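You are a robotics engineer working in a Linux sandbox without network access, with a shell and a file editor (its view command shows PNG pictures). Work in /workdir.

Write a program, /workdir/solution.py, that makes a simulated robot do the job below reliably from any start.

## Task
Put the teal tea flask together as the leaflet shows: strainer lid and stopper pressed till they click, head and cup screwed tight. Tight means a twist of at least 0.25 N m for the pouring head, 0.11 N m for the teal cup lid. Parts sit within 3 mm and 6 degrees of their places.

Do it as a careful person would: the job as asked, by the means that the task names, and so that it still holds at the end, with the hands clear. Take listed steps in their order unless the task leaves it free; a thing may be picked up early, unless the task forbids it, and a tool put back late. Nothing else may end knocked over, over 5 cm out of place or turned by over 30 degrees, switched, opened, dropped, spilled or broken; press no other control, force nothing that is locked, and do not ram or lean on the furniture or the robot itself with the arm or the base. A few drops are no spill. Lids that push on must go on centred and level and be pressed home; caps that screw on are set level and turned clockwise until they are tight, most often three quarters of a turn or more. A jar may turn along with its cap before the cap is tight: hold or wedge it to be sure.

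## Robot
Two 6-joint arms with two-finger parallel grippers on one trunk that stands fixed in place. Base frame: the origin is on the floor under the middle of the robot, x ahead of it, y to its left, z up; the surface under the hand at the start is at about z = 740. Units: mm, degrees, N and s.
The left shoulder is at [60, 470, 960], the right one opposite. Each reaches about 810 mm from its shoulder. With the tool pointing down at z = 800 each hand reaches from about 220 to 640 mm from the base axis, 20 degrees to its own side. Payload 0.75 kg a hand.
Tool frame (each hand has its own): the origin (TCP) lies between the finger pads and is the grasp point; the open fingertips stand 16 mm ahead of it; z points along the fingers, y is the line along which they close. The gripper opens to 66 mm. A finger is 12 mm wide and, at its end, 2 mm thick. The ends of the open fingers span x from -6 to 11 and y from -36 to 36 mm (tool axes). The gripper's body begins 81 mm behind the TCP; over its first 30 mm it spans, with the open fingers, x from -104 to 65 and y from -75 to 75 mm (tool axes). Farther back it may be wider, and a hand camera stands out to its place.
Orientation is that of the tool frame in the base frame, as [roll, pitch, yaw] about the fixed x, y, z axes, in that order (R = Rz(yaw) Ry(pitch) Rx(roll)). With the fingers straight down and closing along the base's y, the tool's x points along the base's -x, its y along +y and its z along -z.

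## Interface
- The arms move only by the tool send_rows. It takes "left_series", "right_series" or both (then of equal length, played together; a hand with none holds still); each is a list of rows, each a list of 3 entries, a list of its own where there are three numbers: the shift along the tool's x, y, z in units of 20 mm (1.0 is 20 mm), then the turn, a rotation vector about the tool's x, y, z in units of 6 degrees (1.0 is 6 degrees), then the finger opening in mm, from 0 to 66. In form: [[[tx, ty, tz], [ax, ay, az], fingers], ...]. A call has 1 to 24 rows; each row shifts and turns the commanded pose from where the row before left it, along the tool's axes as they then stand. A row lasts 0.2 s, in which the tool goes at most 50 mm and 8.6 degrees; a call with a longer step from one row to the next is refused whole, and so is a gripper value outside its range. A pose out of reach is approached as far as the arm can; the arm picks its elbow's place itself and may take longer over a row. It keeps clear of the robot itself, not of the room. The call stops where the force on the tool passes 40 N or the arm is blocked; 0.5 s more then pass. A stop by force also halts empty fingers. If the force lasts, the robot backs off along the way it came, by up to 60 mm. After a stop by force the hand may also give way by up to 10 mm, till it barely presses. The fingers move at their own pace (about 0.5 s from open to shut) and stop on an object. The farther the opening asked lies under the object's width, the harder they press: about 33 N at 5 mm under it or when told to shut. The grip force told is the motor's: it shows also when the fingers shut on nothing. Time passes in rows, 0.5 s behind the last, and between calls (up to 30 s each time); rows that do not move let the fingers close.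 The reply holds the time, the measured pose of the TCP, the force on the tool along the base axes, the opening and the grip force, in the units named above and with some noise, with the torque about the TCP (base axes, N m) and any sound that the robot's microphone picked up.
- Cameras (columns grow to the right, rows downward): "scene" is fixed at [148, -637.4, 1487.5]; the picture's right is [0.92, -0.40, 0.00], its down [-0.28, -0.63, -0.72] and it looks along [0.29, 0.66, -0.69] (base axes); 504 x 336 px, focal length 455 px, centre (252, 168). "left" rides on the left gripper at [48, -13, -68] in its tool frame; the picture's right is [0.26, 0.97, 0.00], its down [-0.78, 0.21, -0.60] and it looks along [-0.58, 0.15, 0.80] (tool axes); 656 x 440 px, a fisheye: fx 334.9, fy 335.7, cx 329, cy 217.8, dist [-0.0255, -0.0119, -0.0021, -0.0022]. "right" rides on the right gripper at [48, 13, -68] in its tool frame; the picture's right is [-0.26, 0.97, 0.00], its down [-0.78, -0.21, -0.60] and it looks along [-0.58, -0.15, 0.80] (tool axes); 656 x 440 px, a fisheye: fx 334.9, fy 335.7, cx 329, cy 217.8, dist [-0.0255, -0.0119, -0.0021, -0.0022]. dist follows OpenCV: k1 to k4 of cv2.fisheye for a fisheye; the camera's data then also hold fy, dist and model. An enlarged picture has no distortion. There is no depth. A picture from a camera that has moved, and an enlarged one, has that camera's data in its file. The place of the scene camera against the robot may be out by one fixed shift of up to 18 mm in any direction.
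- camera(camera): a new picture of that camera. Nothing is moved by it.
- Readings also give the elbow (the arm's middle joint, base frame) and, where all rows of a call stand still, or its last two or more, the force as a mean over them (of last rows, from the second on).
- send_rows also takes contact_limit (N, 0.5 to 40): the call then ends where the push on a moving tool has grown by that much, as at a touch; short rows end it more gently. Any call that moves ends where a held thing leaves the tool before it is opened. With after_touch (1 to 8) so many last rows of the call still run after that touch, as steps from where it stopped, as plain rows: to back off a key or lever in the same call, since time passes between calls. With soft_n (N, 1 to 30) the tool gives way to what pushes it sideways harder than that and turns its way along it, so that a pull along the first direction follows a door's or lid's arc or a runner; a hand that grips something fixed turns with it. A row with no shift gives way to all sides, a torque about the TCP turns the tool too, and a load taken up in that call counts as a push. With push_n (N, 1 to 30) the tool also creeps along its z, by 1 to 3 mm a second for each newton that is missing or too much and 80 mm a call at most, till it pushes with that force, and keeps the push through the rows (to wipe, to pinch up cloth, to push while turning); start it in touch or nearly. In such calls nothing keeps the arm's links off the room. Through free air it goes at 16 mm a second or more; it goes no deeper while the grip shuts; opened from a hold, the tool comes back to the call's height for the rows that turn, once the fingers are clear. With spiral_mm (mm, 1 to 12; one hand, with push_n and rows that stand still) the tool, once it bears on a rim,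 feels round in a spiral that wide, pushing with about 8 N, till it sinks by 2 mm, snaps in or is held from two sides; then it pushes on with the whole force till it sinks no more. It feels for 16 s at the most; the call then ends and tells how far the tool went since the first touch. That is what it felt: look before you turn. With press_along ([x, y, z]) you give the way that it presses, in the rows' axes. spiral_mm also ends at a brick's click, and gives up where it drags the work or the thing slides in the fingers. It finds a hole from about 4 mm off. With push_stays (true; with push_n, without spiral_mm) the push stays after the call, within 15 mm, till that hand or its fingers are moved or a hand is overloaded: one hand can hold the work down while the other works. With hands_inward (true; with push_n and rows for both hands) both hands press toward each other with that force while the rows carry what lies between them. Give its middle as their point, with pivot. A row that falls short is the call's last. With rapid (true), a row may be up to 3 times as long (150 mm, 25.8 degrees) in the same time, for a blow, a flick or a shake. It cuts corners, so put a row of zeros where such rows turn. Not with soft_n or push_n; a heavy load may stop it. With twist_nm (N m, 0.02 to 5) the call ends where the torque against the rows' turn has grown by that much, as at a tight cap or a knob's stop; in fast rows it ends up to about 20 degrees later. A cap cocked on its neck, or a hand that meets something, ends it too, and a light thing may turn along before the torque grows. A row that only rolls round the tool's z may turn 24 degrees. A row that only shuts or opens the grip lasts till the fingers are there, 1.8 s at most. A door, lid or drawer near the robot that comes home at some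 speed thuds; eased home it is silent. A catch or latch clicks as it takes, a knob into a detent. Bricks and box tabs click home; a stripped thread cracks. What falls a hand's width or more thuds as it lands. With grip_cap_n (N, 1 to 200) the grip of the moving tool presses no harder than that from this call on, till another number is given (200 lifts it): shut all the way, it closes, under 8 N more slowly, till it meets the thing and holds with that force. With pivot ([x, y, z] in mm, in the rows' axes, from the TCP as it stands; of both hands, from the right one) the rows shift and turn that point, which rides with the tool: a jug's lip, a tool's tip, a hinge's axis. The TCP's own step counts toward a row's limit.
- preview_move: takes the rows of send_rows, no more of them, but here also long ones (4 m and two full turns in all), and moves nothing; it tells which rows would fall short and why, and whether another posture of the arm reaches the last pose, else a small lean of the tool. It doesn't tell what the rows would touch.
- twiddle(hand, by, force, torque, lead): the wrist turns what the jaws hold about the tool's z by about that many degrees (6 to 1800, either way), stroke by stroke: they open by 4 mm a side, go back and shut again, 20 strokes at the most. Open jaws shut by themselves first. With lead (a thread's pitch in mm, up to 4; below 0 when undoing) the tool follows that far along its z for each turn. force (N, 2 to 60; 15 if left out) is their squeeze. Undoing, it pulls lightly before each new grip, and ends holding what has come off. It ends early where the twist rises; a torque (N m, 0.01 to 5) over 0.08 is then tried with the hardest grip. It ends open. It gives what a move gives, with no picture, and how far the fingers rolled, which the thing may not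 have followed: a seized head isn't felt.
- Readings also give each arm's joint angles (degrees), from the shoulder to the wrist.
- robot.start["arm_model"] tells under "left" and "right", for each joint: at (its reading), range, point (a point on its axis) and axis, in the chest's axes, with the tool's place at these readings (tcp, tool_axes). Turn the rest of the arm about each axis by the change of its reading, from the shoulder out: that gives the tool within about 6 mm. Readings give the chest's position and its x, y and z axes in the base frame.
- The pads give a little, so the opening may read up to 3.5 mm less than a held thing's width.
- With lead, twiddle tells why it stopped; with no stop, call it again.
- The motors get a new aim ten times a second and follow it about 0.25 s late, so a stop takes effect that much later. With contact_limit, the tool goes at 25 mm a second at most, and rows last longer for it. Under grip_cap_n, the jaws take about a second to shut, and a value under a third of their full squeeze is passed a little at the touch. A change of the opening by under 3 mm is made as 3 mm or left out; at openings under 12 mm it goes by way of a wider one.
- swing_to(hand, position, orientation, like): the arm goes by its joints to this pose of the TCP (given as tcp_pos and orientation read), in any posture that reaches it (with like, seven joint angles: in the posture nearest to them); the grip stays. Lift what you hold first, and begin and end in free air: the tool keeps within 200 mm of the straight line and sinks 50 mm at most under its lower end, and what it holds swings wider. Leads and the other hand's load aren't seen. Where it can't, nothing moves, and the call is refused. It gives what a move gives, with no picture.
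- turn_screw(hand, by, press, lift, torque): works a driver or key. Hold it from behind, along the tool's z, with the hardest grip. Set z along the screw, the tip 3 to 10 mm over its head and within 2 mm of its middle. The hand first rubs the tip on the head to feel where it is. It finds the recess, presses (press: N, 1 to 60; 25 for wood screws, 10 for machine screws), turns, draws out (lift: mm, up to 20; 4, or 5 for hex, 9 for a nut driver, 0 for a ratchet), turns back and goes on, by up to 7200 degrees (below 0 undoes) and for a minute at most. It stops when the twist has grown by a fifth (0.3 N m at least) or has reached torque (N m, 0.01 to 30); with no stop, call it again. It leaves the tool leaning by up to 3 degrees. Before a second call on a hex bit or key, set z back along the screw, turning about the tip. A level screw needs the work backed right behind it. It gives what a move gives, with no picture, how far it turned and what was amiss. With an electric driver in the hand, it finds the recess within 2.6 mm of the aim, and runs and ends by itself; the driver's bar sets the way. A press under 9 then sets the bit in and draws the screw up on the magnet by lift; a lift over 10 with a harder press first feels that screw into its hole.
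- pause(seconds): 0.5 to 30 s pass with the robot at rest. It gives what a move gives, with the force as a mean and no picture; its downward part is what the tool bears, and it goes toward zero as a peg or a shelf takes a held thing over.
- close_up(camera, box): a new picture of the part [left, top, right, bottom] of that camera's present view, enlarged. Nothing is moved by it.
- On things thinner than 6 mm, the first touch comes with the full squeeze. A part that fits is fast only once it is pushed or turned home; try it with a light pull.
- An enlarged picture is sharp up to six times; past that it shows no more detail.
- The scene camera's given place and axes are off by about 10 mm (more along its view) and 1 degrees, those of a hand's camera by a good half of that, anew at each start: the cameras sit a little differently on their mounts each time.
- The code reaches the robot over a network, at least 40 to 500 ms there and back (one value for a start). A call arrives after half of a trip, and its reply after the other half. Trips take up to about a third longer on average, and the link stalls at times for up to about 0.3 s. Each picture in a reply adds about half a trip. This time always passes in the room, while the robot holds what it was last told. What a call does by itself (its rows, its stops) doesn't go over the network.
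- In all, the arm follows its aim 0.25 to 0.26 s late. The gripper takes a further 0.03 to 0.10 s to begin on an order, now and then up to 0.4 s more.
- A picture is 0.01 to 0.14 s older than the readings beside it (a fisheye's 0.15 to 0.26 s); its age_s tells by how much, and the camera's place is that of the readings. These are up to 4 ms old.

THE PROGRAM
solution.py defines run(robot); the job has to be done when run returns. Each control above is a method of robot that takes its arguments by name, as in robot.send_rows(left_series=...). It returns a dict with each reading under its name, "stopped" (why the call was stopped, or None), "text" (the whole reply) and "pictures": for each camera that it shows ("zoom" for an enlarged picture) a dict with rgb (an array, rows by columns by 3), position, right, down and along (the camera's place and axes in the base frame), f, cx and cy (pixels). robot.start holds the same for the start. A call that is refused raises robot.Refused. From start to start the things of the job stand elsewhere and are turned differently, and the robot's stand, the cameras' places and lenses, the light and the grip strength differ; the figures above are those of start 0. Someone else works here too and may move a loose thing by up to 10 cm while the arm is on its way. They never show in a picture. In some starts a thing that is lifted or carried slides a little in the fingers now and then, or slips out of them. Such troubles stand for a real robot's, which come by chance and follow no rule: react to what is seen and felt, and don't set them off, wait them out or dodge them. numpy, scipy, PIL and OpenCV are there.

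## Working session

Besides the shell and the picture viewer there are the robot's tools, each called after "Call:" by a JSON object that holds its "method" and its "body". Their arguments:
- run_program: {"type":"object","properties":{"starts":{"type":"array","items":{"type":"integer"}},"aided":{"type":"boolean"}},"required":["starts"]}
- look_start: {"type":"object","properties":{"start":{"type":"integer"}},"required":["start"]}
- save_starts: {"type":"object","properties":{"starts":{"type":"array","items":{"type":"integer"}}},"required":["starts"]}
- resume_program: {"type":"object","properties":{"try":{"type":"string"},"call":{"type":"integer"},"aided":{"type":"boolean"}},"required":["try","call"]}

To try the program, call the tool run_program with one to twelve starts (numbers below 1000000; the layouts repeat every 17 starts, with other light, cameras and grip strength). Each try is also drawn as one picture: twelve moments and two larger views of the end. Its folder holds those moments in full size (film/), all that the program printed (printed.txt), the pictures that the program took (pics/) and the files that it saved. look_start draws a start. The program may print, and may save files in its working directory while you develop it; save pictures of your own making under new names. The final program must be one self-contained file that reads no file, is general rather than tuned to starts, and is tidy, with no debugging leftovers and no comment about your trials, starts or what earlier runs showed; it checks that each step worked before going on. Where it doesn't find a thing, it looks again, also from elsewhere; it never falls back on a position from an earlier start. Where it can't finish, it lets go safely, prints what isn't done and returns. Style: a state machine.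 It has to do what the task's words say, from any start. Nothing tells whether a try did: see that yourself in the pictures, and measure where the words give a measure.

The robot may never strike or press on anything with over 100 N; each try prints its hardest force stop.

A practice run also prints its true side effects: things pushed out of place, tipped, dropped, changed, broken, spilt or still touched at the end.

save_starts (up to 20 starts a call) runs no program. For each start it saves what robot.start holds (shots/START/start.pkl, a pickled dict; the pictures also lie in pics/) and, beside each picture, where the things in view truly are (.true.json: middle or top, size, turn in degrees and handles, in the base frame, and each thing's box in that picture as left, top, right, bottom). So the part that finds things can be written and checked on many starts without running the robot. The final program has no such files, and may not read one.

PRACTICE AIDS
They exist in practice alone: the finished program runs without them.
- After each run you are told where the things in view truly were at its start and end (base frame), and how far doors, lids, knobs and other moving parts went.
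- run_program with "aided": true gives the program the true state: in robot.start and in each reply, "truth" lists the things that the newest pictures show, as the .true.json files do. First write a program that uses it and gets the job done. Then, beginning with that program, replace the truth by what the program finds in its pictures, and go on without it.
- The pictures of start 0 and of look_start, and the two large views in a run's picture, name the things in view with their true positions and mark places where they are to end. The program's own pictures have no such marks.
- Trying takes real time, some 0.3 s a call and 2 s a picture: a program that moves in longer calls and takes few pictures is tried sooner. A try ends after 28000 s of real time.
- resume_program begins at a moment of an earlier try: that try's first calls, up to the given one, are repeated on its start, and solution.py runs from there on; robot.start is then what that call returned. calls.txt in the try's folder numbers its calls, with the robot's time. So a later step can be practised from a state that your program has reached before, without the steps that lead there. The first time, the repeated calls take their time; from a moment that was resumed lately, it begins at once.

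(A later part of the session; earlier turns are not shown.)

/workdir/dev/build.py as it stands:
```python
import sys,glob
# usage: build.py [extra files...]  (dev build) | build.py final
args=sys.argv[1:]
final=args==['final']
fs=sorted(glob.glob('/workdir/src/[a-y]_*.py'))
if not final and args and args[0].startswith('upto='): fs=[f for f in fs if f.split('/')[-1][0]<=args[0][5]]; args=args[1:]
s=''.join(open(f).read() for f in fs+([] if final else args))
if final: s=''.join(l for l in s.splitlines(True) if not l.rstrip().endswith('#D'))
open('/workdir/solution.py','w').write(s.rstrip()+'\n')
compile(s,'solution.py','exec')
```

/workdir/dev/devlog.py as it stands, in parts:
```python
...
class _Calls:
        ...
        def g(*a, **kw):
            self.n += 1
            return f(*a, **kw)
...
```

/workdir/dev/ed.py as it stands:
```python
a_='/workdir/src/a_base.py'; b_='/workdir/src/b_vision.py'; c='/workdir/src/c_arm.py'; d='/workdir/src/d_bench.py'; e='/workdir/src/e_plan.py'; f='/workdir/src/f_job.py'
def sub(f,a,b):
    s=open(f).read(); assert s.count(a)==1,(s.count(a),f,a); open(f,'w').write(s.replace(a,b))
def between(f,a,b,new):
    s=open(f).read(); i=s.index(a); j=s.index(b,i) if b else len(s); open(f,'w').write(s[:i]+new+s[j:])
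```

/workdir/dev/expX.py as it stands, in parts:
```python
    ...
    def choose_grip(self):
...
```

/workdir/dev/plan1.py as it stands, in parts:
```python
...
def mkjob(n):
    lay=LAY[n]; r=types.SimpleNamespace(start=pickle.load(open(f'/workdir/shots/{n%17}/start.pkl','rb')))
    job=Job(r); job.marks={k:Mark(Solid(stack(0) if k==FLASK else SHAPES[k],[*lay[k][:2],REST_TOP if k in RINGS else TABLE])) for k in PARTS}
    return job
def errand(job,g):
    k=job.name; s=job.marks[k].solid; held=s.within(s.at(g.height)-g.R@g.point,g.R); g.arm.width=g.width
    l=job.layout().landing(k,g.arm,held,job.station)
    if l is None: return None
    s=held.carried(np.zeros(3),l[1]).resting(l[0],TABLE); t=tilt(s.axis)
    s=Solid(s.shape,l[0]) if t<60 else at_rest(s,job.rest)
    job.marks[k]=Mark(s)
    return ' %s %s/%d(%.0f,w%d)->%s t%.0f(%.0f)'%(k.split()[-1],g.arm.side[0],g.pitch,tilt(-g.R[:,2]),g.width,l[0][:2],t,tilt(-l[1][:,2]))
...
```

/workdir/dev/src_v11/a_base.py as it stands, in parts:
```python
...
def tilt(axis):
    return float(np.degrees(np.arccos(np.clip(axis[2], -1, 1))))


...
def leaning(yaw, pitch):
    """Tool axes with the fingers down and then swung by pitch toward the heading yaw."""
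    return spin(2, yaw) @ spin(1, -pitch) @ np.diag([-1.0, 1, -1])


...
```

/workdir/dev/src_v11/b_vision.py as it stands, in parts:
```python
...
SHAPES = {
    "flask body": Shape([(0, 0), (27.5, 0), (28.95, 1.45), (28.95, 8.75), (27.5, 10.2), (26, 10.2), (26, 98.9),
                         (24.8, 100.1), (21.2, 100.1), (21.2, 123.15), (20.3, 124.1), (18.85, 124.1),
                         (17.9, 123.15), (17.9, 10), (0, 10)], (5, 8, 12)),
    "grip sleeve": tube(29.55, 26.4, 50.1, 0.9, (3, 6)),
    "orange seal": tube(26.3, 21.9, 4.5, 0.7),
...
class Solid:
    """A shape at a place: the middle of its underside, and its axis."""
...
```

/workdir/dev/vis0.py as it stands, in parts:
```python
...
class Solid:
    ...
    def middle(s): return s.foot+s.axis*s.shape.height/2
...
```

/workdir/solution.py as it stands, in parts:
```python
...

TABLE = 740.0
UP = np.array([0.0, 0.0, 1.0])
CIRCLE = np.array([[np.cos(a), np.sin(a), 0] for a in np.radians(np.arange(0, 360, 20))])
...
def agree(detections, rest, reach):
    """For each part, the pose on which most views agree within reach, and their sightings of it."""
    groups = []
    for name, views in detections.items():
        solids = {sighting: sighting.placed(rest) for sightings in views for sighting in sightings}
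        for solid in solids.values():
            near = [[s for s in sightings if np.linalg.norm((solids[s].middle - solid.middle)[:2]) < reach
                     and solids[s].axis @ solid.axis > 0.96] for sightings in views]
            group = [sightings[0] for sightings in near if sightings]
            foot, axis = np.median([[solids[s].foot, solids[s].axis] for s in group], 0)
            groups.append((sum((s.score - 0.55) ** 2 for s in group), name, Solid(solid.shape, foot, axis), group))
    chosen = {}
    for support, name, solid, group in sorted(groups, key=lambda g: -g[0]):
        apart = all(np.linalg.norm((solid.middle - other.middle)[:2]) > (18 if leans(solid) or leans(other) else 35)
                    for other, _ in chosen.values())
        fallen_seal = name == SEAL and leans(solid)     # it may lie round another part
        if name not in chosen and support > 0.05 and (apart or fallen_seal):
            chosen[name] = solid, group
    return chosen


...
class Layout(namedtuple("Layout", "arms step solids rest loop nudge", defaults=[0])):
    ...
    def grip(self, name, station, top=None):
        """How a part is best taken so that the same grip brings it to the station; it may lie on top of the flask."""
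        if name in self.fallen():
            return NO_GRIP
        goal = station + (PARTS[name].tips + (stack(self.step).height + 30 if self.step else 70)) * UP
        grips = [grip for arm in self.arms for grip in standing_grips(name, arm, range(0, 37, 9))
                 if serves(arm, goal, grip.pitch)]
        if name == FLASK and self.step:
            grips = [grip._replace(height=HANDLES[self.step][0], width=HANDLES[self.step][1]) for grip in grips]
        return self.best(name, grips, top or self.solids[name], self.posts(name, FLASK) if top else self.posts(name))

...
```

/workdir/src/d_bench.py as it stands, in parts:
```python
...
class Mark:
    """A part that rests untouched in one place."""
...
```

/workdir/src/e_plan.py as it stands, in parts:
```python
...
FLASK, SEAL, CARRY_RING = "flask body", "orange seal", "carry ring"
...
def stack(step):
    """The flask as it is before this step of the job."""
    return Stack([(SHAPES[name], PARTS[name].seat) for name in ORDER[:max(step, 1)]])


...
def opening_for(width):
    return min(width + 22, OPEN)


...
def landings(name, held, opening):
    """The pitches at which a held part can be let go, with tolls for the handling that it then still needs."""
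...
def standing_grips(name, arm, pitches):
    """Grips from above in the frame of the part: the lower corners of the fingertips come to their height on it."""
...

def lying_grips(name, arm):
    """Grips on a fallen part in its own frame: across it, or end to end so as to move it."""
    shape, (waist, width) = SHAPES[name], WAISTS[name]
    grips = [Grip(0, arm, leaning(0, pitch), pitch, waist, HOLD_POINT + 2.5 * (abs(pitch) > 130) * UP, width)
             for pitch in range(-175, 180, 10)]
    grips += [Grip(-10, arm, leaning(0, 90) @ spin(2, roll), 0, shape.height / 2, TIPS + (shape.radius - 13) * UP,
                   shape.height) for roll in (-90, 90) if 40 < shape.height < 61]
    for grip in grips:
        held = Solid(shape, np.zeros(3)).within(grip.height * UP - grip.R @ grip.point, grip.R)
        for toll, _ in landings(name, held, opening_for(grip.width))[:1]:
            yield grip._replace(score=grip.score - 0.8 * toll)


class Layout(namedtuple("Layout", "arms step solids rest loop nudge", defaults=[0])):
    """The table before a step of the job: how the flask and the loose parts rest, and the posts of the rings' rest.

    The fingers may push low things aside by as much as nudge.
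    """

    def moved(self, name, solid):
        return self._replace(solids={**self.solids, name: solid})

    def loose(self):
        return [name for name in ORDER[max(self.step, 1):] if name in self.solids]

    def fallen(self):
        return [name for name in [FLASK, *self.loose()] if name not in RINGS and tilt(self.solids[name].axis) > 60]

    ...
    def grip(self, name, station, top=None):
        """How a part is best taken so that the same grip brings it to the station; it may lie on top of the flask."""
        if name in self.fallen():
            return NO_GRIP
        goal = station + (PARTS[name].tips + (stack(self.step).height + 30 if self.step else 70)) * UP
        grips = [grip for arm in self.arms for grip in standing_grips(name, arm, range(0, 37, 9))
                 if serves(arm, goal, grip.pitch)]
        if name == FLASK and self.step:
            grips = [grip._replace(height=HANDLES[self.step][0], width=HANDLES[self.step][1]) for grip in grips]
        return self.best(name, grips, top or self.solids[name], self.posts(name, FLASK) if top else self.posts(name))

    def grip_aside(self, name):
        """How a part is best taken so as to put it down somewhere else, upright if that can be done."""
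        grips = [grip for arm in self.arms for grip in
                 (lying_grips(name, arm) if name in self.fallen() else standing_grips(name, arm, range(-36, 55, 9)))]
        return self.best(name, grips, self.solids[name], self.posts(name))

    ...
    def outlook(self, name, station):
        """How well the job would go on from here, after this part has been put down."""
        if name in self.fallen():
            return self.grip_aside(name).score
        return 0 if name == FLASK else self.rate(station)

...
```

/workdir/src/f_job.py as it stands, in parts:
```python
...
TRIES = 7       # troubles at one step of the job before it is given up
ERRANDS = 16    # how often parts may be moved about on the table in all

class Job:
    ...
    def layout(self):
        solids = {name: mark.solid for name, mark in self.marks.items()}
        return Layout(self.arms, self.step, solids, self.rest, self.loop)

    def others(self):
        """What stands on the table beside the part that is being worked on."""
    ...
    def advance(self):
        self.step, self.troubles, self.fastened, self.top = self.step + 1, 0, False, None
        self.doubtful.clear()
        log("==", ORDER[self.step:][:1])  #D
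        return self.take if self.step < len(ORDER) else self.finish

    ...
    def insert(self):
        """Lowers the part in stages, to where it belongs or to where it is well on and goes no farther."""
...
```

Call:
{"method": "run_program", "body": {"starts": [235,236,237,238,239,240,241,242]}}

```text
start 235: the program ran to its end; ended at 1202 s after 685 calls; force stops 0; side effects: none; picture: runs/073_start235/film.png
truly, at the start (base frame, mm): teal flask body middle [415.0, -114.0, 802.0], turned -82.0 degrees; grip sleeve middle [279.0, 137.0, 765.0], turned 11.0 degrees; orange seal middle [478.0, -19.0, 754.0], turned -123.0 degrees; carry ring middle [532.0, 65.0, 755.0], turned 57.0 degrees; leaf basket middle [601.0, 225.0, 770.0], turned -25.0 degrees; strainer lid middle [626.0, 143.0, 750.0], turned -44.0 degrees; pouring head middle [508.0, -262.0, 764.0], turned 66.0 degrees; red stopper middle [603.0, -242.0, 749.0], turned -119.0 degrees; teal cup lid middle [584.0, -162.0, 765.0], turned 148.0 degrees; ring rest middle [508.0, 28.0, 746.0], turned -123.0 degrees
truly, at the end (base frame, mm): teal flask body middle [325.0, -121.0, 802.0], turned -68.0 degrees; grip sleeve middle [325.0, -121.0, 775.0], turned -51.0 degrees; orange seal middle [325.0, -120.0, 842.0], turned -126.0 degrees; carry ring middle [332.0, -108.0, 847.0], turned 64.0 degrees; leaf basket middle [325.0, -121.0, 844.0], turned -84.0 degrees; strainer lid middle [325.0, -121.0, 879.0], turned -58.0 degrees; pouring head middle [325.0, -121.0, 874.0], turned -29.0 degrees; teal cup lid middle [325.0, -121.0, 892.0], turned 16.0 degrees
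Trouble: dropped on purpose
The strainer lid has clicked.
Trouble: dropped on purpose
The pouring head is tight at 0.46 N m.
The red stopper has clicked.
The cup lid is tight at 0.28 N m.
The flask is put together.

start 236: the program ran to its end; ended at 1517 s after 814 calls; force stops 0; side effects: none; picture: runs/073_start236/film.png
truly, at the start (base frame, mm): teal flask body middle [586.0, 243.0, 802.0], turned -124.0 degrees; grip sleeve middle [528.0, 370.0, 765.0], turned -32.0 degrees; orange seal middle [426.0, 259.0, 754.0], turned -83.0 degrees; carry ring middle [414.0, 358.0, 755.0], turned 97.0 degrees; leaf basket middle [423.0, 49.0, 770.0], turned -106.0 degrees; strainer lid middle [510.0, -110.0, 750.0], turned 51.0 degrees; pouring head middle [562.0, 48.0, 764.0], turned -49.0 degrees; red stopper middle [395.0, -28.0, 749.0], turned 38.0 degrees; teal cup lid middle [384.0, -192.0, 765.0], turned 48.0 degrees; ring rest middle [420.0, 314.0, 746.0], turned -83.0 degrees; leaflet middle [755.0, -48.0, 873.0], turned -101.0 degrees
truly, at the end (base frame, mm): teal flask body middle [278.0, -101.0, 802.0], turned -177.0 degrees; grip sleeve middle [278.0, -101.0, 775.0], turned -95.0 degrees; orange seal middle [278.0, -101.0, 842.0], turned -125.0 degrees; carry ring middle [278.0, -86.0, 847.0], turned 89.0 degrees; leaf basket middle [278.0, -101.0, 844.0], turned 140.0 degrees; strainer lid middle [278.0, -101.0, 879.0], turned 26.0 degrees; pouring head middle [278.0, -101.0, 874.0], turned -48.0 degrees; red stopper middle [278.0, -101.0, 902.0], turned 68.0 degrees; teal cup lid middle [278.0, -101.0, 892.0], turned -129.0 degrees; ring rest middle [419.0, 313.0, 746.0], turned -83.0 degrees
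Trouble: the left arm was stopped in row 5 (left hand): the held thing left the tool; the commanded pose is now the measured one
Trouble: a part isn't where it was last seen
Trouble: dropped on purpose
The strainer lid has clicked.
Trouble: the left arm was stopped in row 9 (left hand): the held thing left the tool; the commanded pose is now the measured one
Trouble: dropped on purpose
The pouring head is tight at 0.42 N m.
The red stopper has clicked.
The cup lid is tight at 0.28 N m.
The flask is put together.

start 237: the program ran to its end; ended at 1855 s after 1015 calls; force stops 0; side effects: none; picture: runs/073_start237/film.png
truly, at the start (base frame, mm): teal flask body middle [519.0, -43.0, 802.0], turned 46.0 degrees; grip sleeve middle [561.0, 107.0, 765.0], turned 14.0 degrees; orange seal middle [387.0, 126.0, 754.0], turned -98.0 degrees; carry ring middle [401.0, 225.0, 755.0], turned 82.0 degrees; leaf basket middle [333.0, -93.0, 770.0], turned -116.0 degrees; strainer lid middle [531.0, 198.0, 750.0], turned 35.0 degrees; pouring head middle [382.0, -180.0, 764.0], turned -92.0 degrees; red stopper middle [406.0, -88.0, 749.0], turned 75.0 degrees; teal cup lid middle [586.0, -194.0, 765.0], turned 7.0 degrees; ring rest middle [394.0, 181.0, 746.0], turned -98.0 degrees
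truly, at the end (base frame, mm): teal flask body middle [302.0, 83.0, 802.0], turned 34.0 degrees; grip sleeve middle [302.0, 83.0, 775.0], turned 56.0 degrees; orange seal middle [302.0, 83.0, 842.0], turned -107.0 degrees; carry ring middle [300.0, 97.0, 847.0], turned 98.0 degrees; strainer lid middle [302.0, 83.0, 879.0], turned 62.0 degrees; pouring head middle [302.0, 83.0, 874.0], turned -65.0 degrees; red stopper middle [302.0, 83.0, 902.0], turned 8.0 degrees; teal cup lid middle [586.0, -194.0, 765.0], turned 7.0 degrees; ring rest middle [394.0, 182.0, 746.0], turned -98.0 degrees
Trouble: the right arm was stopped in row 6 (right hand): the held thing left the tool; the commanded pose is now the measured one
Trouble: the left arm was stopped in row 6 (left hand): the held thing left the tool; the commanded pose is now the measured one
Trouble: dropped on purpose
The strainer lid has clicked.
The pouring head is tight at 0.45 N m.
Trouble: dropped on purpose
The red stopper has clicked.
Not done: cup lid

start 238: the program ran to its end; ended at 1467 s after 812 calls; force stops 0; side effects: none; picture: runs/073_start238/film.png
truly, at the start (base frame, mm): teal flask body middle [337.0, 57.0, 802.0], turned -6.0 degrees; grip sleeve middle [463.0, 205.0, 765.0], turned 173.0 degrees; orange seal middle [350.0, 140.0, 754.0], turned -88.0 degrees; carry ring middle [347.0, 240.0, 755.0], turned 92.0 degrees; leaf basket middle [549.0, -13.0, 770.0], turned 101.0 degrees; strainer lid middle [515.0, 114.0, 750.0], turned -171.0 degrees; pouring head middle [443.0, -157.0, 764.0], turned 158.0 degrees; red stopper middle [493.0, -246.0, 749.0], turned -60.0 degrees; teal cup lid middle [417.0, -57.0, 765.0], turned 156.0 degrees; ring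 rest middle [348.0, 195.0, 746.0], turned -88.0 degrees; leaflet middle [751.0, -153.0, 873.0], turned -87.0 degrees
truly, at the end (base frame, mm): teal flask body middle [283.0, -122.0, 802.0], turned -14.0 degrees; grip sleeve middle [283.0, -123.0, 775.0], turned 81.0 degrees; orange seal middle [283.0, -123.0, 842.0], turned 113.0 degrees; carry ring middle [281.0, -109.0, 847.0], turned 96.0 degrees; leaf basket middle [283.0, -122.0, 844.0], turned -49.0 degrees; strainer lid middle [283.0, -122.0, 879.0], turned -158.0 degrees; pouring head middle [283.0, -122.0, 874.0], turned 153.0 degrees; teal cup lid middle [283.0, -122.0, 892.0], turned -9.0 degrees; ring rest middle [348.0, 195.0, 746.0], turned -88.0 degrees
Trouble: the left arm was stopped in row 6 (left hand): the held thing left the tool; the commanded pose is now the measured one
Trouble: dropped on purpose
Trouble: the left arm was stopped (left hand): the held thing left the tool; the commanded pose is now the measured one
Trouble: dropped on purpose
The strainer lid has clicked.
The pouring head is tight at 0.42 N m.
The red stopper has clicked.
The cup lid is tight at 0.29 N m.
The flask is put together.

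start 239: the program ran to its end; ended at 1165 s after 663 calls; force stops 0; side effects: none; picture: runs/073_start239/film.png
truly, at the start (base frame, mm): teal flask body middle [510.0, 53.0, 802.0], turned -151.0 degrees; grip sleeve middle [674.0, 278.0, 765.0], turned -86.0 degrees; orange seal middle [397.0, 184.0, 754.0], turned -80.0 degrees; carry ring middle [379.0, 282.0, 755.0], turned 100.0 degrees; leaf basket middle [312.0, 57.0, 770.0], turned -158.0 degrees; strainer lid middle [512.0, 210.0, 750.0], turned 61.0 degrees; pouring head middle [374.0, -350.0, 764.0], turned 13.0 degrees; red stopper middle [595.0, 52.0, 749.0], turned -175.0 degrees; teal cup lid middle [440.0, -73.0, 765.0], turned -167.0 degrees; ring rest middle [387.0, 238.0, 746.0], turned -80.0 degrees; leaflet middle [762.0, -64.0, 873.0], turned -99.0 degrees
truly, at the end (base frame, mm): teal flask body middle [306.0, -123.0, 802.0], turned 164.0 degrees; grip sleeve middle [306.0, -123.0, 775.0], turned -161.0 degrees; orange seal middle [305.0, -122.0, 842.0], turned -142.0 degrees; carry ring middle [313.0, -110.0, 847.0], turned 59.0 degrees; pouring head middle [306.0, -123.0, 874.0], turned -4.0 degrees; red stopper middle [306.0, -123.0, 902.0], turned 141.0 degrees; teal cup lid middle [306.0, -123.0, 892.0], turned -8.0 degrees; ring rest middle [386.0, 236.0, 746.0], turned -80.0 degrees
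The strainer lid has clicked.
Trouble: dropped on purpose
The pouring head is tight at 0.44 N m.
Trouble: the red stopper doesn't go on
The red stopper has clicked.
Trouble: dropped on purpose
The cup lid is tight at 0.30 N m.
The flask is put together.

start 240: the program ran to its end; ended at 1418 s after 786 calls; force stops 0; side effects: none; picture: runs/073_start240/film.png
truly, at the start (base frame, mm): teal flask body middle [510.0, 61.0, 802.0], turned -147.0 degrees; grip sleeve middle [322.0, 182.0, 765.0], turned 143.0 degrees; orange seal middle [438.0, 259.0, 754.0], turned -117.0 degrees; carry ring middle [483.0, 348.0, 755.0], turned 63.0 degrees; leaf basket middle [322.0, 11.0, 770.0], turned 3.0 degrees; strainer lid middle [540.0, 177.0, 750.0], turned -4.0 degrees; pouring head middle [458.0, -31.0, 764.0], turned 18.0 degrees; red stopper middle [365.0, -222.0, 749.0], turned 147.0 degrees; teal cup lid middle [531.0, -253.0, 765.0], turned -44.0 degrees; ring rest middle [463.0, 308.0, 746.0], turned -117.0 degrees
truly, at the end (base frame, mm): teal flask body middle [327.0, -125.0, 802.0], turned -164.0 degrees; grip sleeve middle [327.0, -125.0, 775.0], turned -136.0 degrees; orange seal middle [326.0, -125.0, 842.0], turned 18.0 degrees; carry ring middle [337.0, -135.0, 847.0], turned -40.0 degrees; leaf basket middle [326.0, -125.0, 844.0], turned -103.0 degrees; strainer lid middle [326.0, -125.0, 879.0], turned 27.0 degrees; pouring head middle [327.0, -125.0, 874.0], turned 5.0 degrees; red stopper middle [327.0, -125.0, 902.0], turned 161.0 degrees; teal cup lid middle [327.0, -125.0, 892.0], turned 106.0 degrees; ring rest middle [463.0, 308.0, 746.0], turned -117.0 degrees
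Trouble: dropped on purpose
Trouble: dropped on purpose
Trouble: the left hand doesn't get to its place
Trouble: the fingers didn't close on the orange seal
Trouble: a part isn't where it was last seen
The strainer lid has clicked.
The pouring head is tight at 0.44 N m.
The red stopper has clicked.
The cup lid is tight at 0.31 N m.
The flask is put together.

start 241: the program ran to its end; ended at 1522 s after 810 calls; force stops 0; side effects: none; picture: runs/073_start241/film.png
truly, at the start (base frame, mm): teal flask body middle [503.0, -97.0, 802.0], turned 137.0 degrees; grip sleeve middle [306.0, 144.0, 765.0], turned 79.0 degrees; orange seal middle [505.0, 258.0, 754.0], turned -72.0 degrees; carry ring middle [474.0, 352.0, 755.0], turned 108.0 degrees; leaf basket middle [379.0, -96.0, 770.0], turned 15.0 degrees; strainer lid middle [424.0, 143.0, 750.0], turned 48.0 degrees; pouring head middle [470.0, 34.0, 764.0], turned 165.0 degrees; red stopper middle [382.0, -11.0, 749.0], turned 107.0 degrees; teal cup lid middle [405.0, -174.0, 765.0], turned -23.0 degrees; ring rest middle [488.0, 310.0, 746.0], turned -72.0 degrees; leaflet middle [737.0, 9.0, 873.0], turned -86.0 degrees
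truly, at the end (base frame, mm): teal flask body middle [330.0, -21.0, 802.0], turned 173.0 degrees; grip sleeve middle [331.0, -22.0, 775.0], turned 45.0 degrees; orange seal middle [331.0, -21.0, 842.0], turned -86.0 degrees; carry ring middle [331.0, -7.0, 847.0], turned 87.0 degrees; pouring head middle [330.0, -21.0, 874.0], turned 151.0 degrees; red stopper middle [330.0, -21.0, 902.0], turned 104.0 degrees; teal cup lid middle [330.0, -21.0, 892.0], turned 155.0 degrees; ring rest middle [488.0, 310.0, 746.0], turned -72.0 degrees
Trouble: dropped on purpose
Trouble: the carry ring isn't to be seen on the flask
Trouble: no hand has room to take the carry ring
The strainer lid has clicked.
The pouring head is tight at 0.47 N m.
The red stopper has clicked.
Trouble: dropped on purpose
The cup lid is tight at 0.28 N m.
The flask is put together.

start 242: the program ran to its end; ended at 1299 s after 713 calls; force stops 0; side effects: none; picture: runs/073_start242/film.png
truly, at the start (base frame, mm): teal flask body middle [322.0, 65.0, 802.0], turned -32.0 degrees; grip sleeve middle [441.0, 128.0, 765.0], turned 5.0 degrees; orange seal middle [478.0, 230.0, 754.0], turned -89.0 degrees; carry ring middle [477.0, 329.0, 755.0], turned 91.0 degrees; leaf basket middle [563.0, 31.0, 770.0], turned -64.0 degrees; strainer lid middle [358.0, 439.0, 750.0], turned -22.0 degrees; pouring head middle [378.0, -49.0, 764.0], turned -18.0 degrees; red stopper middle [558.0, -73.0, 749.0], turned 132.0 degrees; teal cup lid middle [459.0, -284.0, 765.0], turned -71.0 degrees; ring rest middle [478.0, 285.0, 746.0], turned -89.0 degrees
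truly, at the end (base frame, mm): teal flask body middle [284.0, 21.0, 802.0], turned -28.0 degrees; grip sleeve middle [284.0, 21.0, 775.0], turned -6.0 degrees; orange seal middle [285.0, 21.0, 842.0], turned -111.0 degrees; carry ring middle [281.0, 34.0, 847.0], turned 103.0 degrees; pouring head middle [284.0, 21.0, 874.0], turned -117.0 degrees; red stopper middle [284.0, 21.0, 902.0], turned -163.0 degrees; teal cup lid middle [284.0, 21.0, 892.0], turned 89.0 degrees; ring rest middle [478.0, 285.0, 746.0], turned -89.0 degrees
Trouble: the left arm was stopped in row 6 (left hand): the held thing left the tool; the commanded pose is now the measured one
The strainer lid has clicked.
Trouble: dropped on purpose
The pouring head is tight at 0.46 N m.
The red stopper has clicked.
Trouble: dropped on purpose
The cup lid is tight at 0.27 N m.
The flask is put together.
```

```bash
cd /workdir; grep -h "==\|DROP\|FORCED\|   grip \|landing\|rouble" runs/073_start237/log.txt | cut -c1-150 | head -70; for s in 235 236 238 239 240 241 242; do echo $s errands $(grep -c "landing" runs/073_start$s/log.txt) flask moves $(grep -c "landing flask" runs/073_start$s/log.txt) forced $(grep -c FORCED runs/073_start$s/log.txt); done
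```

```text
 238    grip flask body right score 25 yaw 40 pitch 18 errand [ 0.24  0.2  -0.95] 42.4
 281    landing flask body [280.  20. 740.] tool [ 0.13  0.28 -0.95] part [0. 0. 1.]
 460    grip flask body left score -52 yaw -97 pitch 145 errand [-0.01 -0.81 -0.59] 52
 517    landing flask body [320. 360. 740.] tool [-0.65 -0.49 -0.59] part [-0.8  -0.6  -0.01]
 795    grip flask body left score -14 yaw 38 pitch -95 errand [-0.21  0.19 -0.96] 52
 856    landing flask body [320. 360. 740.] tool [-0.1   0.04 -0.99] part [-0.92  0.39  0.02]
 890    grip flask body left score -12 yaw -24 pitch -105 errand [-0.23  0.04 -0.97] 52
 926    landing flask body [320. 360. 740.] tool [-0.24  0.1  -0.97] part [-0.92  0.38 -0.  ]
 961    grip flask body left score -12 yaw -23 pitch -105 errand [-0.22  0.05 -0.97] 52
1001    landing flask body [320. 360. 740.] tool [-0.24  0.1  -0.97] part [-0.92  0.39 -0.  ]
1036    grip flask body left score -12 yaw -23 pitch -105 errand [-0.22  0.05 -0.97] 52
1075    landing flask body [320. 360. 740.] tool [-0.24  0.1  -0.97] part [-0.92  0.39 -0.01]
1114    grip flask body left score -12 yaw -24 pitch -105 errand [-0.23  0.04 -0.97] 52
1154    landing flask body [320. 360. 740.] tool [-0.24  0.1  -0.97] part [-0.92  0.38 -0.  ]
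1186    grip flask body left score -12 yaw -23 pitch -105 errand [-0.22  0.05 -0.97] 52
1223    landing flask body [320. 360. 740.] tool [-0.24  0.1  -0.97] part [-0.92  0.38 -0.  ]
1253    grip flask body left score -12 yaw -23 pitch -105 errand [-0.22  0.05 -0.97] 52
1287    landing flask body [320. 360. 740.] tool [-0.24  0.1  -0.97] part [-0.92  0.38 -0.  ]
1318    grip flask body left score -12 yaw -24 pitch -105 errand [-0.23  0.04 -0.97] 52
1353    landing flask body [320. 360. 740.] tool [-0.24  0.1  -0.97] part [-0.92  0.39 -0.01]
1385    grip flask body left score -12 yaw -23 pitch -105 errand [-0.22  0.05 -0.97] 52
1421    landing flask body [320. 360. 740.] tool [-0.24  0.1  -0.97] part [-0.92  0.39 -0.  ]
1461    grip flask body left score -12 yaw -23 pitch -105 errand [-0.22  0.05 -0.97] 52
1498    landing flask body [320. 360. 740.] tool [-0.24  0.1  -0.97] part [-0.92  0.39 -0.  ]
1532    grip flask body left score -12 yaw -23 pitch -105 errand [-0.22  0.04 -0.97] 52
1569    landing flask body [320. 360. 740.] tool [-0.24  0.1  -0.97] part [-0.92  0.38 -0.01]
1609    grip flask body left score -12 yaw -24 pitch -105 errand [-0.22  0.04 -0.97] 52
1647    landing flask body [320. 360. 740.] tool [-0.24  0.1  -0.97] part [-0.92  0.39  0.  ]
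1684    grip flask body left score -11 yaw 168 pitch 75 errand [ 0.02 -0.7  -0.71] 52
1731    landing flask body [280.  20. 740.] tool [-0.06 -0.86 -0.5 ] part [-0.01 -0.27  0.96]
1776    grip flask body left score 30 yaw -60 pitch 0 errand [ 0.  0. -1.] 42.4
1812    landing flask body [280.  20. 740.] tool [ 0.  0. -1.] part [-0.01  0.01  1.  ]
1844 == ['grip sleeve']
1844    grip grip sleeve left score 23 yaw -10 pitch 18  [ 0.3  -0.05 -0.95] 59
1878 DROP grip sleeve [365.86  47.11 818.1 ] station [280.  20. 740.]
2050    grip grip sleeve left score 21 yaw -140 pitch 9  [-0.12 -0.1  -0.99] 59
2171 == ['orange seal']
2171    grip orange seal left score 30 yaw -50 pitch 0  [ 0.  0. -1.] 4.4
2248 == ['carry ring']
2248    grip carry ring left score 28 yaw -80 pitch 0  [ 0.  0. -1.] 55
2328 == ['leaf basket']
2328    grip leaf basket right score 29 yaw 80 pitch 0  [ 0.  0. -1.] 41
2400 == ['strainer lid']
2400    grip strainer lid left score 27 yaw -90 pitch 0  [ 0.  0. -1.] 13
2508 == ['pouring head']
2508    grip pouring head right score 30 yaw 40 pitch 0  [ 0.  0. -1.] 49.8
2984 == ['red stopper']
2984    grip red stopper right score 30 yaw 50 pitch 0  [ 0.  0. -1.] 30
3005 DROP red stopper [297.21 -61.67 879.55] station [280.26  18.45 740.  ]
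3088    grip red stopper right score 19 yaw 110 pitch 18  [-0.11  0.29 -0.95] 30
3112    grip red stopper right score -22 yaw -10 pitch 145 errand [-0.56  0.1  -0.82] 30
3145    landing red stopper [ 400. -320.  740.] tool [-0.77  0.08 -0.63] part [-0.98  0.11 -0.15]
3189    grip red stopper right score 30 yaw 20 pitch 0  [ 0.  0. -1.] 30
3291 == ['cup lid']
3300 FORCED MOVE [280.3   19.09 740.  ] [305.  80. 740.]
3300    grip flask body left score 30 yaw -60 pitch 0 errand [ 0.  0. -1.] 49.8
3348    landing flask body [305.  80. 740.] tool [ 0.  0. -1.] part [-0.01  0.    1.  ]
235 errands 4 flask moves 4 forced 1
236 errands 3 flask moves 2 forced 1
238 errands 3 flask moves 2 forced 1
239 errands 2 flask moves 2 forced 1
240 errands 2 flask moves 2 forced 1
241 errands 3 flask moves 3 forced 1
242 errands 3 flask moves 2 forced 1
```

```bash
cd /workdir && grep -n "^ *\(8[0-9][0-9]\|9[0-2][0-9]\) -- call" runs/073_start237/log.txt; cat > dev/loop2.py <<'E'
from plan1 import *
def load(run,n,lay):
    d=pickle.load(open(f'/workdir/runs/{run}/st{n:04d}.pkl','rb')); job=mkjob(lay); vars(job).update(d['plain'])
    for a,v in zip(job.arms,d['arms']): a.errors=v['errors']
    job.marks={k:Mark(Solid(stack(job.step) if k==FLASK else SHAPES[k],f,d['axes'][k])) for k,f in d['marks'].items()}
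    return job
if __name__=='__main__':
  for n in map(int,sys.argv[1:]):
    job=load('073_start237',n,237%17); print(n,job.marks[FLASK].solid.middle,job.marks[FLASK].solid.axis,job.errands)
    for it in range(6):
        t=time.time(); job.errand=FLASK; g=job.choose_grip(); print('  ',round(g.score),errand(job,g),job.marks[FLASK].solid.axis,'%.0fs'%(time.time()-t)); job.errands+=1
        if not job.layout().fallen(): break
E
grep " -- call .* arrange" runs/073_start237/log.txt | head -5
```

```text
79: 851 -- call 178 put_down
94: 890 -- call 189 arrange
95: 890 -- call 189 take
111: 922 -- call 201 put_down
 238 -- call 60 arrange
 459 -- call 112 arrange
 795 -- call 167 arrange
 890 -- call 189 arrange
 960 -- call 212 arrange
```

```bash
cd /workdir/dev && python3 loop2.py 167 && cd .. && python3 - <<'E'
import sys; sys.path.insert(0,'dev')
from ed import *
sub(e,'''def lying_grips(name, arm):
    """Grips on a fallen part in its own frame: across it, or end to end so as to move it."""''','''def lying_grips(name, arm, bonus):
    """Grips on a fallen part in its own frame, across it or end to end; those that stand it up get the bonus."""''')
sub(e,'''        for toll, _ in landings(name, held, opening_for(grip.width))[:1]:
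            yield grip._replace(score=grip.score - 0.8 * toll)''','''        for toll, pitch in landings(name, held, opening_for(grip.width))[:1]:
            yield grip._replace(score=grip.score - 0.8 * toll + bonus * (tilt(leaning(0, pitch) @ held.axis) < 60))''')
sub(e,'''"arms step solids rest loop nudge", defaults=[0])):''','''"arms step solids rest loop errands nudge", defaults=[0])):''')
sub(e,'''    The fingers may push low things aside by as much as nudge.
''','''    The more errands this step has had, the more readily a fallen part is stood up from an awkward grip.
    The fingers may push low things aside by as much as nudge.
''')
sub(e,'''        grips = [grip for arm in self.arms for grip in
                 (lying_grips(name, arm) if name in self.fallen() else standing_grips(name, arm, range(-36, 55, 9)))]
''','''        grips = [grip for arm in self.arms for grip in (lying_grips(name, arm, 15 * self.errands) if name in self.fallen()
                                                        else standing_grips(name, arm, range(-36, 55, 9)))]
''')
sub(e,'''            return self.grip_aside(name).score
''','''            return self._replace(errands=self.errands + 1).grip_aside(name).score
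''')
sub(f,'''self.rest, self.loop)

    def others''','''self.rest, self.loop, self.errands)

    def others''')
sub(f,'''        self.step, self.troubles, self.fastened, self.top = self.step + 1, 0, False, None
''','''        self.step, self.troubles, self.errands, self.fastened, self.top = self.step + 1, 0, 0, False, None
''')
sub(f,'''ERRANDS = 16    # how often parts may be moved about on the table in all''','''ERRANDS = 14    # how often parts may be moved about on the table at one step''')
E
cd dev && python3 loop2.py 112 167 189
```

```text
167 [272.44 322.06 767.21] [-0.81 -0.59 -0.03] 0
   -14  body l/-95(17,w52)->[320. 360.] t89(6) [-0.92  0.39  0.02] 2s
   -2  body l/75(45,w52)->[280.  20.] t15(60) [0. 0. 1.] 1s
112 [273.62 -84.19 767.84] [-0.05 -1.   -0.02] 0
   -52  body l/145(54,w52)->[320. 360.] t91(54) [-0.8  -0.6  -0.02] 2s
   27  body l/-55(50,w52)->[280.  20.] t7(48) [0. 0. 1.] 1s
167 [272.44 322.06 767.21] [-0.81 -0.59 -0.03] 0
   -14  body l/-95(17,w52)->[320. 360.] t89(6) [-0.92  0.39  0.02] 2s
   13  body l/75(45,w52)->[280.  20.] t15(60) [0. 0. 1.] 1s
189 [319.29 356.75 767.35] [-0.92  0.39 -0.04] 1
   -4  body l/-55(48,w52)->[280.  20.] t7(48) [0. 0. 1.] 1s
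```

```bash
cd /workdir && awk 'length>120{print FILENAME": "FNR": "length}' src/*.py | head; for s in 240; do awk '/DROP orange/{f=1} /== \[.carry/{f=0} f' runs/073_start$s/log.txt | grep -v "settle \|other " | cut -c1-170 | head -60; done
```

```text
src/e_plan.py: 221: 122
src/f_job.py: 62: 127
src/f_job.py: 76: 123
src/f_job.py: 100: 168
src/f_job.py: 110: 156
src/f_job.py: 321: 186
src/f_job.py: 343: 130
src/f_job.py: 366: 157
src/f_job.py: 430: 122
src/f_job.py: 436: 199
 663 DROP orange seal [358.74 182.57 852.  ] station [330.24  99.67 740.  ]
 667    HEARD thud
 670 TROUBLE dropped on purpose
 670 -- call 168 recover
 685 -- call 176 survey
 799 survey {'strainer lid': (5, 539.0, 182.0), 'orange seal': (4, 359.0, 183.0, 7, 90), 'cup lid': (4, 534.0, -249.0), 'red stopper': (3, 367.0, -220.0), 'flask body': (
 799 -- call 204 arrange
 799 -- call 204 take
 799    grip orange seal left score 6 yaw 160 pitch 0  [-0.   -0.11 -0.99] 4.4
 838       [pic 18] 0.96
 838    note orange seal score 0.96 [-0.06 -0.04 -0.47 -0.    0.06] [359.27 182.29 739.44] 0.28
 846       [pic 19] 0.93
 875 TROUBLE the left hand doesn't get to its place
 875 -- call 227 recover
 889 -- call 235 survey
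 969 survey {'cup lid': (4, 534.0, -249.0), 'strainer lid': (4, 539.0, 182.0), 'red stopper': (3, 367.0, -220.0), 'orange seal': (5, 360.0, 183.0, 12, 23), 'carry ring': 
 969 -- call 263 arrange
 969 -- call 263 take
 970    grip orange seal left score 4 yaw -96 pitch 18  [-0.23 -0.38 -0.89] 4.4
1005       [pic 20] 0.94
1006    note orange seal score 0.94 [-0.   -0.06 -0.26 -0.04  0.  ] [359.82 182.31 739.7 ] 0.18
1012       [pic 21] 0.96
1020 TROUBLE the fingers didn't close on the orange seal
1020 -- call 273 recover
1040 -- call 281 survey
1144 survey {'orange seal': (5, 359.0, 183.0), 'strainer lid': (5, 540.0, 182.0), 'cup lid': (3, 534.0, -249.0), 'red stopper': (4, 367.0, -220.0), 'flask body': (5, 330.
1144 -- call 309 arrange
1144 -- call 309 take
1144    grip orange seal left score 10 yaw 160 pitch 0  [ 0.  0. -1.] 4.4
1183       [pic 22] 0.94
1184    note orange seal score 0.94 [-0.05 -0.02 -0.38 -0.02  0.03] [359.39 182.26 739.57] 0.18
1191       [pic 23] 0.92
1199    gripped 3.9 11.7 [ 2.93 23.83 18.  ] [ 0.  0. -1.]
1203 -- call 321 align
1217       [pic 24] held 0.94
1217    held 0.94 [ 3.27 23.7  17.49] [-0. -0. -1.] 3.9 moved [-0.53  0.04  0.51]
1219       [pic 25] 0.90
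1219    note flask body score 0.90 [ 0.   -0.01 -0.04 -0.8   0.09] [330.43  99.58 739.95] 0.39
1224 -- call 328 hook
1228       [pic 26] held 0.93
1228    held 0.93 [ 3.28 23.69 17.45] [-0. -0. -1.] 3.9 moved [-0.    0.01  0.04]
1230       [pic 27] check 0.79
1230    check 0.79 [ 0.11  0.01 -0.07] 424
1239       [pic 28] held 0.94
1239    held 0.94 [ 3.29 23.72 17.45] [-0. -0. -1.] 3.9 moved [ 0.02  0.02 -0.01]
1239    swung 0.05
1254    hooked [ -1.34  -1.13 120.16] [ 0.8   0.58 -0.12] tip 0.28
1256       [pic 29] hooked
1256 -- call 340 release
1262 -- call 342 inspect
1269       [pic 30] inspect 0.91 0.93
1269    inspect [329.95 100.   739.73] 0.91 [ 0.17 -0.03 -0.47] tilt 0.2 0.93 False
1269 -- call 347 advance
```

```bash
cd /workdir && awk '/DROP carry/{f=1} /== \[.leaf/{f=0} f' runs/073_start241/log.txt | grep -v "settle \|other " | sed 's/survey.*\(.carry ring.: ([^)]*)\).*/survey \1/' | cut -c1-170 | head -40; echo; awk '/== \[.red/{f=1} /== \[.cup/{f=0} f' runs/073_start239/log.txt | grep -v "settle \|other " | cut -c1-150 | sed -n 8,34p
```

```text
 519 DROP carry ring [319.89 -43.98 853.1 ] station [280.75  19.88 740.  ]
 524 TROUBLE dropped on purpose
 524 -- call 160 recover
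 542 -- call 168 survey
 788 survey 'carry ring': (2, 311.0, 4.0, 61, -160)
 925 survey 'carry ring': (2, 311.0, 4.0, 61, -161)
 925 -- call 218 inspect
 972       [pic 25] inspect 0.80 0.45
 972    inspect [280.85  19.17 739.23] 0.80 [-0.28 -2.07  8.7 ] tilt 36.51 0.45 False
 972 TROUBLE the carry ring isn't to be seen on the flask
 972 -- call 223 recover
 994 -- call 231 survey
1146 survey 'carry ring': (1, 457.0, -571.0, 40, -91)
1271 survey 'carry ring': (1, 456.0, -571.0, 40, -91)
1271 -- call 281 arrange
1271 -- call 281 take
1271    grip carry ring right score 27 yaw -42 pitch 0  [ 0.01  0.65 -0.76] 55
1314       [pic 26] 0.72
1315    note carry ring score 0.72 [  2.9    7.14 -24.03   0.08  15.03] [ 452.82 -591.99  740.23] 72.39
1322    loop -0.22 0.76
1322 -- call 287 arrange
1322 -- call 287 take
1323 TROUBLE no hand has room to take the carry ring
1323 -- call 287 recover
1334 -- call 295 survey
1470 survey 'carry ring': (2, 311.0, 3.0, 61, -159)
1622 survey 'carry ring': (2, 311.0, 3.0, 61, -159)
1622 -- call 345 arrange
1622 -- call 345 take
1632    grip flask body left score 30 yaw -70 pitch 0 errand [ 0.  0. -1.] 42.4
1660       [pic 27] 0.84
1661    note flask body score 0.84 [-0.32 -0.5  -0.42 -0.32 -0.24] [280.44  18.62 739.41] 0.2
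1666       [pic 28] 0.83
1677    gripped 41.2 33.0 [  3.57  -0.38 129.59] [-0. -0. -1.]
1686 -- call 355 put_down
1689       [pic 29] held 0.86
1689    held 0.86 [  2.47   0.2  128.85] [ 0. -0. -1.] 41.2 moved [ 0.47 -1.01  0.73]
1690    landing flask body [280. 100. 740.] tool [ 0.  0. -1.] part [-0. -0.  1.]
1718       [pic 30] held 0.87
1718    held 0.87 [  2.45   0.18 128.87] [ 0. -0. -1.] 41.2 moved [-0.   -0.03 -0.02]

1740 -- call 433 align
1752       [pic 64] held 0.93
1752    held 0.93 [ 9.61 -0.15 26.65] [-0.58  0.01 -0.81] 28.6 moved [-0.13  0.02  0.01]
1754       [pic 65] 0.80
1755    note flask body score 0.80 [-0.    0.08  0.36 -0.03  0.15] [281.17 -40.34 740.51] 0.08
1766       [pic 66] held 0.92
1766    held 0.92 [ 9.62 -0.15 26.67] [-0.58  0.01 -0.81] 28.6 moved [ 0.   -0.   -0.02]
1767       [pic 67] check 0.88
1767    check 0.88 [-0.24  0.34 -0.02] 279
1790 -- call 450 insert
1795    lowered 151.5 [ 0.85 -2.68  6.04] [ 0.07 -2.08  4.98] 28.6
1795 TROUBLE the red stopper doesn't go on
1795 -- call 451 align
1805       [pic 68] held 0.92
1806    held 0.92 [ 9.52 -0.13 26.75] [-0.58  0.01 -0.82] 28.6 moved [ 0.07 -0.1  -0.01]
1808       [pic 69] 0.82
1808    note flask body score 0.82 [-0.    0.09  0.39  0.08  0.2 ] [280.82 -40.35 740.52] 0.1
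1819       [pic 70] held 0.95
1819    held 0.95 [ 9.53 -0.14 26.75] [-0.58  0.01 -0.82] 28.6 moved [-0.01 -0.   -0.01]
1820       [pic 71] check 0.88
1821    check 0.88 [-0.03  0.24 -0.09] 284
1832 -- call 465 insert
1838    lowered 151.5 [-0.74 -0.72  3.06] [ 1.21 -3.75  3.23] 28.6
1838 -- call 466 release
1843 -- call 468 inspect
1853       [pic 72] inspect 0.90 0.95
1853    inspect [280.6  -39.76 739.97] 0.90 [-0.17  0.28  1.94] tilt 0.06 0.95 False
```

```bash
cd /workdir && python3 - <<'E'
import sys; sys.path.insert(0,'dev')
from ed import *
sub(d,'''        if name not in chosen and support > 0.05 and (apart or fallen_seal):''','''        if name not in chosen and support > 0.05 and abs(solid.middle[1]) < TABLE_SIDE and (apart or fallen_seal):''')
sub(a_,'''TABLE = 740.0
''','''TABLE, TABLE_SIDE = 740.0, 545.0    # the table's height, and how far to either side it is searched
''')
sub(e,'''        grips = [grip for arm in self.arms for grip in (lying_grips(name, arm, 15 * self.errands) if name in self.fallen()
                                                        else standing_grips(name, arm, range(-36, 55, 9)))]
''','''        if name in self.fallen():
            grips = [grip for arm in self.arms for grip in lying_grips(name, arm, 15 * self.errands)]
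        else:
            grips = [grip for arm in self.arms for grip in standing_grips(name, arm, range(-36, 55, 9))]
''')
sub('dev/plan3.py','''        out+=r
''','''        out+=r; job.errands+=1
''')
E
python3 dev/build.py final && python3 dev/lint.py; awk 'length>120{print FNR": "length": "$0}' solution.py
cd dev; timeout 560 python3 plan3.py 240 440 > /tmp/fuzz.txt; cut -d' ' -f1 /tmp/fuzz.txt | sort | uniq -c; grep -v '^ok[0-3]' /tmp/fuzz.txt | cut -c1-300
```

```text
undefined set()
unused set()
      6 NOGRIP
     76 ok0
     63 ok1
     49 ok2
      6 ok3
NOGRIP 280 L4 carry ring at [370. 135.] t60 y-20 flask gap 85:
NOGRIP 361 L1 pouring head at [ 207. -381.] t97 y140 flask gap 349:
NOGRIP 400 L4 red stopper at [211.  45.] t90 y60 flask gap 100:
NOGRIP 405 L12 carry ring at [417. 291.] t60 y-140 flask gap 303:
NOGRIP 429 L12 flask body at [212. 170.] t92 y-80 flask gap 207:
NOGRIP 436 L4 red stopper at [605.  57.] t90 y80 flask gap 300:
```

```bash
cd /workdir && python3 dev/build.py final && python3 dev/lint.py && cp -r src dev/src_v12 && cp solution.py dev/final_v12.py && md5sum solution.py && diff dev/final_v11.py solution.py
```

```text
undefined set()
unused set()
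765572c713dab7130d6141f83226b022  solution.py
16c16
< TABLE = 740.0
---
> TABLE, TABLE_SIDE = 740.0, 545.0    # the table's height, and how far to either side it is searched
731a732
>     ring = solid.shape.height < 7
732a734
>     axis = -axis if ring and axis[2] < 0 else axis      # a ring is the same either way up
734c736
<     level = REST_TOP if solid.shape.height < 7 and axis[2] == 1 and over_rest else TABLE
---
>     level = REST_TOP if ring and axis[2] == 1 and over_rest else TABLE
807c809
< FALLS = {"flask body": (92, 180), "grip sleeve": (90,), "orange seal": (20, 40), "carry ring": (20, 40),
---
> FALLS = {"flask body": (92, 180), "grip sleeve": (90,), "orange seal": (20, 40, 60, 78), "carry ring": (20, 40, 60),
908c910
<         if name not in chosen and support > 0.05 and (apart or fallen_seal):
---
>         if name not in chosen and support > 0.05 and abs(solid.middle[1]) < TABLE_SIDE and (apart or fallen_seal):
942a945,946
> # Where the flask is gripped in the course of the job: by its neck over the rings, or by the head once that is on.
> HANDLES = [(113, 42.4)] * 7 + [(141, 49.8)] * 2
1045,1046c1049,1050
< def lying_grips(name, arm):
<     """Grips on a fallen part in its own frame: across it, or end to end so as to move it."""
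---
> def lying_grips(name, arm, bonus):
>     """Grips on a fallen part in its own frame, across it or end to end; those that stand it up get the bonus."""
1054,1055c1058,1059
<         for toll, _ in landings(name, held, opening_for(grip.width))[:1]:
<             yield grip._replace(score=grip.score - 0.8 * toll)
---
>         for toll, pitch in landings(name, held, opening_for(grip.width))[:1]:
>             yield grip._replace(score=grip.score - 0.8 * toll + bonus * (tilt(leaning(0, pitch) @ held.axis) < 60))
1058c1062
< class Layout(namedtuple("Layout", "arms step solids rest loop nudge", defaults=[0])):
---
> class Layout(namedtuple("Layout", "arms step solids rest loop errands nudge", defaults=[0])):
1060a1065
>     The more errands this step has had, the more readily a fallen part is stood up from an awkward grip.
1071c1076
<         return [name for name in [FLASK, *self.loose()] if tilt(self.solids[name].axis) > 60]
---
>         return [name for name in [FLASK, *self.loose()] if name not in RINGS and tilt(self.solids[name].axis) > 60]
1121a1127,1128
>         if name == FLASK and self.step:
>             grips = [grip._replace(height=HANDLES[self.step][0], width=HANDLES[self.step][1]) for grip in grips]
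1126,1127c1133,1136
<         grips = [grip for arm in self.arms for grip in
<                  (lying_grips(name, arm) if name in self.fallen() else standing_grips(name, arm, range(-36, 55, 9)))]
---
>         if name in self.fallen():
>             grips = [grip for arm in self.arms for grip in lying_grips(name, arm, 15 * self.errands)]
>         else:
>             grips = [grip for arm in self.arms for grip in standing_grips(name, arm, range(-36, 55, 9))]
1135a1145,1154
>     def other_stations(self, name):
>         """The free stations at which the flask would leave a hand room to take this part, the best first."""
>         options = []
>         for station in STATIONS:
>             layout = self.moved(FLASK, Solid(stack(self.step), station))
>             if not self.crowd(station) and clearance(station[None], self.rest) > GAP:
>                 grip = layout.grip_aside(name)
>                 options += [(grip.score + layout.rate(station), station)] if grip.arm else []
>         return [station for _, station in sorted(options, key=lambda option: -option[0])]
> 
1160c1179
<             return self.grip_aside(name).score
---
>             return self._replace(errands=self.errands + 1).grip_aside(name).score
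1204c1223
< ERRANDS = 16    # how often parts may be moved about on the table in all
---
> ERRANDS = 14    # how often parts may be moved about on the table at one step
1241c1260
<         return Layout(self.arms, self.step, solids, self.rest, self.loop)
---
>         return Layout(self.arms, self.step, solids, self.rest, self.loop, self.errands)
1361c1380
<         """A grip that takes the part to the flask; failing that, it or a neighbour is first moved as an errand."""
---
>         """A grip that takes the part to the flask; failing that, it, a neighbour or the flask is moved as an errand."""
1371a1391,1396
>         layout = self.layout()
>         for station in layout.other_stations(name)[:3] if self.step and not self.top else ():
>             grip = layout.grip(FLASK, station)
>             if grip.arm:
>                 self.errand, self.station = FLASK, station
>                 return grip
1497c1522
<             if len(chosen) == len(shapes) and min(len(group) for _, group in chosen.values()) > 1:
---
>             if len(chosen) == len(shapes) and all(len(group) > 1 + leans(solid) for solid, group in chosen.values()):
1531c1556
<         self.step, self.troubles, self.fastened, self.top = self.step + 1, 0, False, None
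---
>         self.step, self.troubles, self.errands, self.fastened, self.top = self.step + 1, 0, 0, False, None
```

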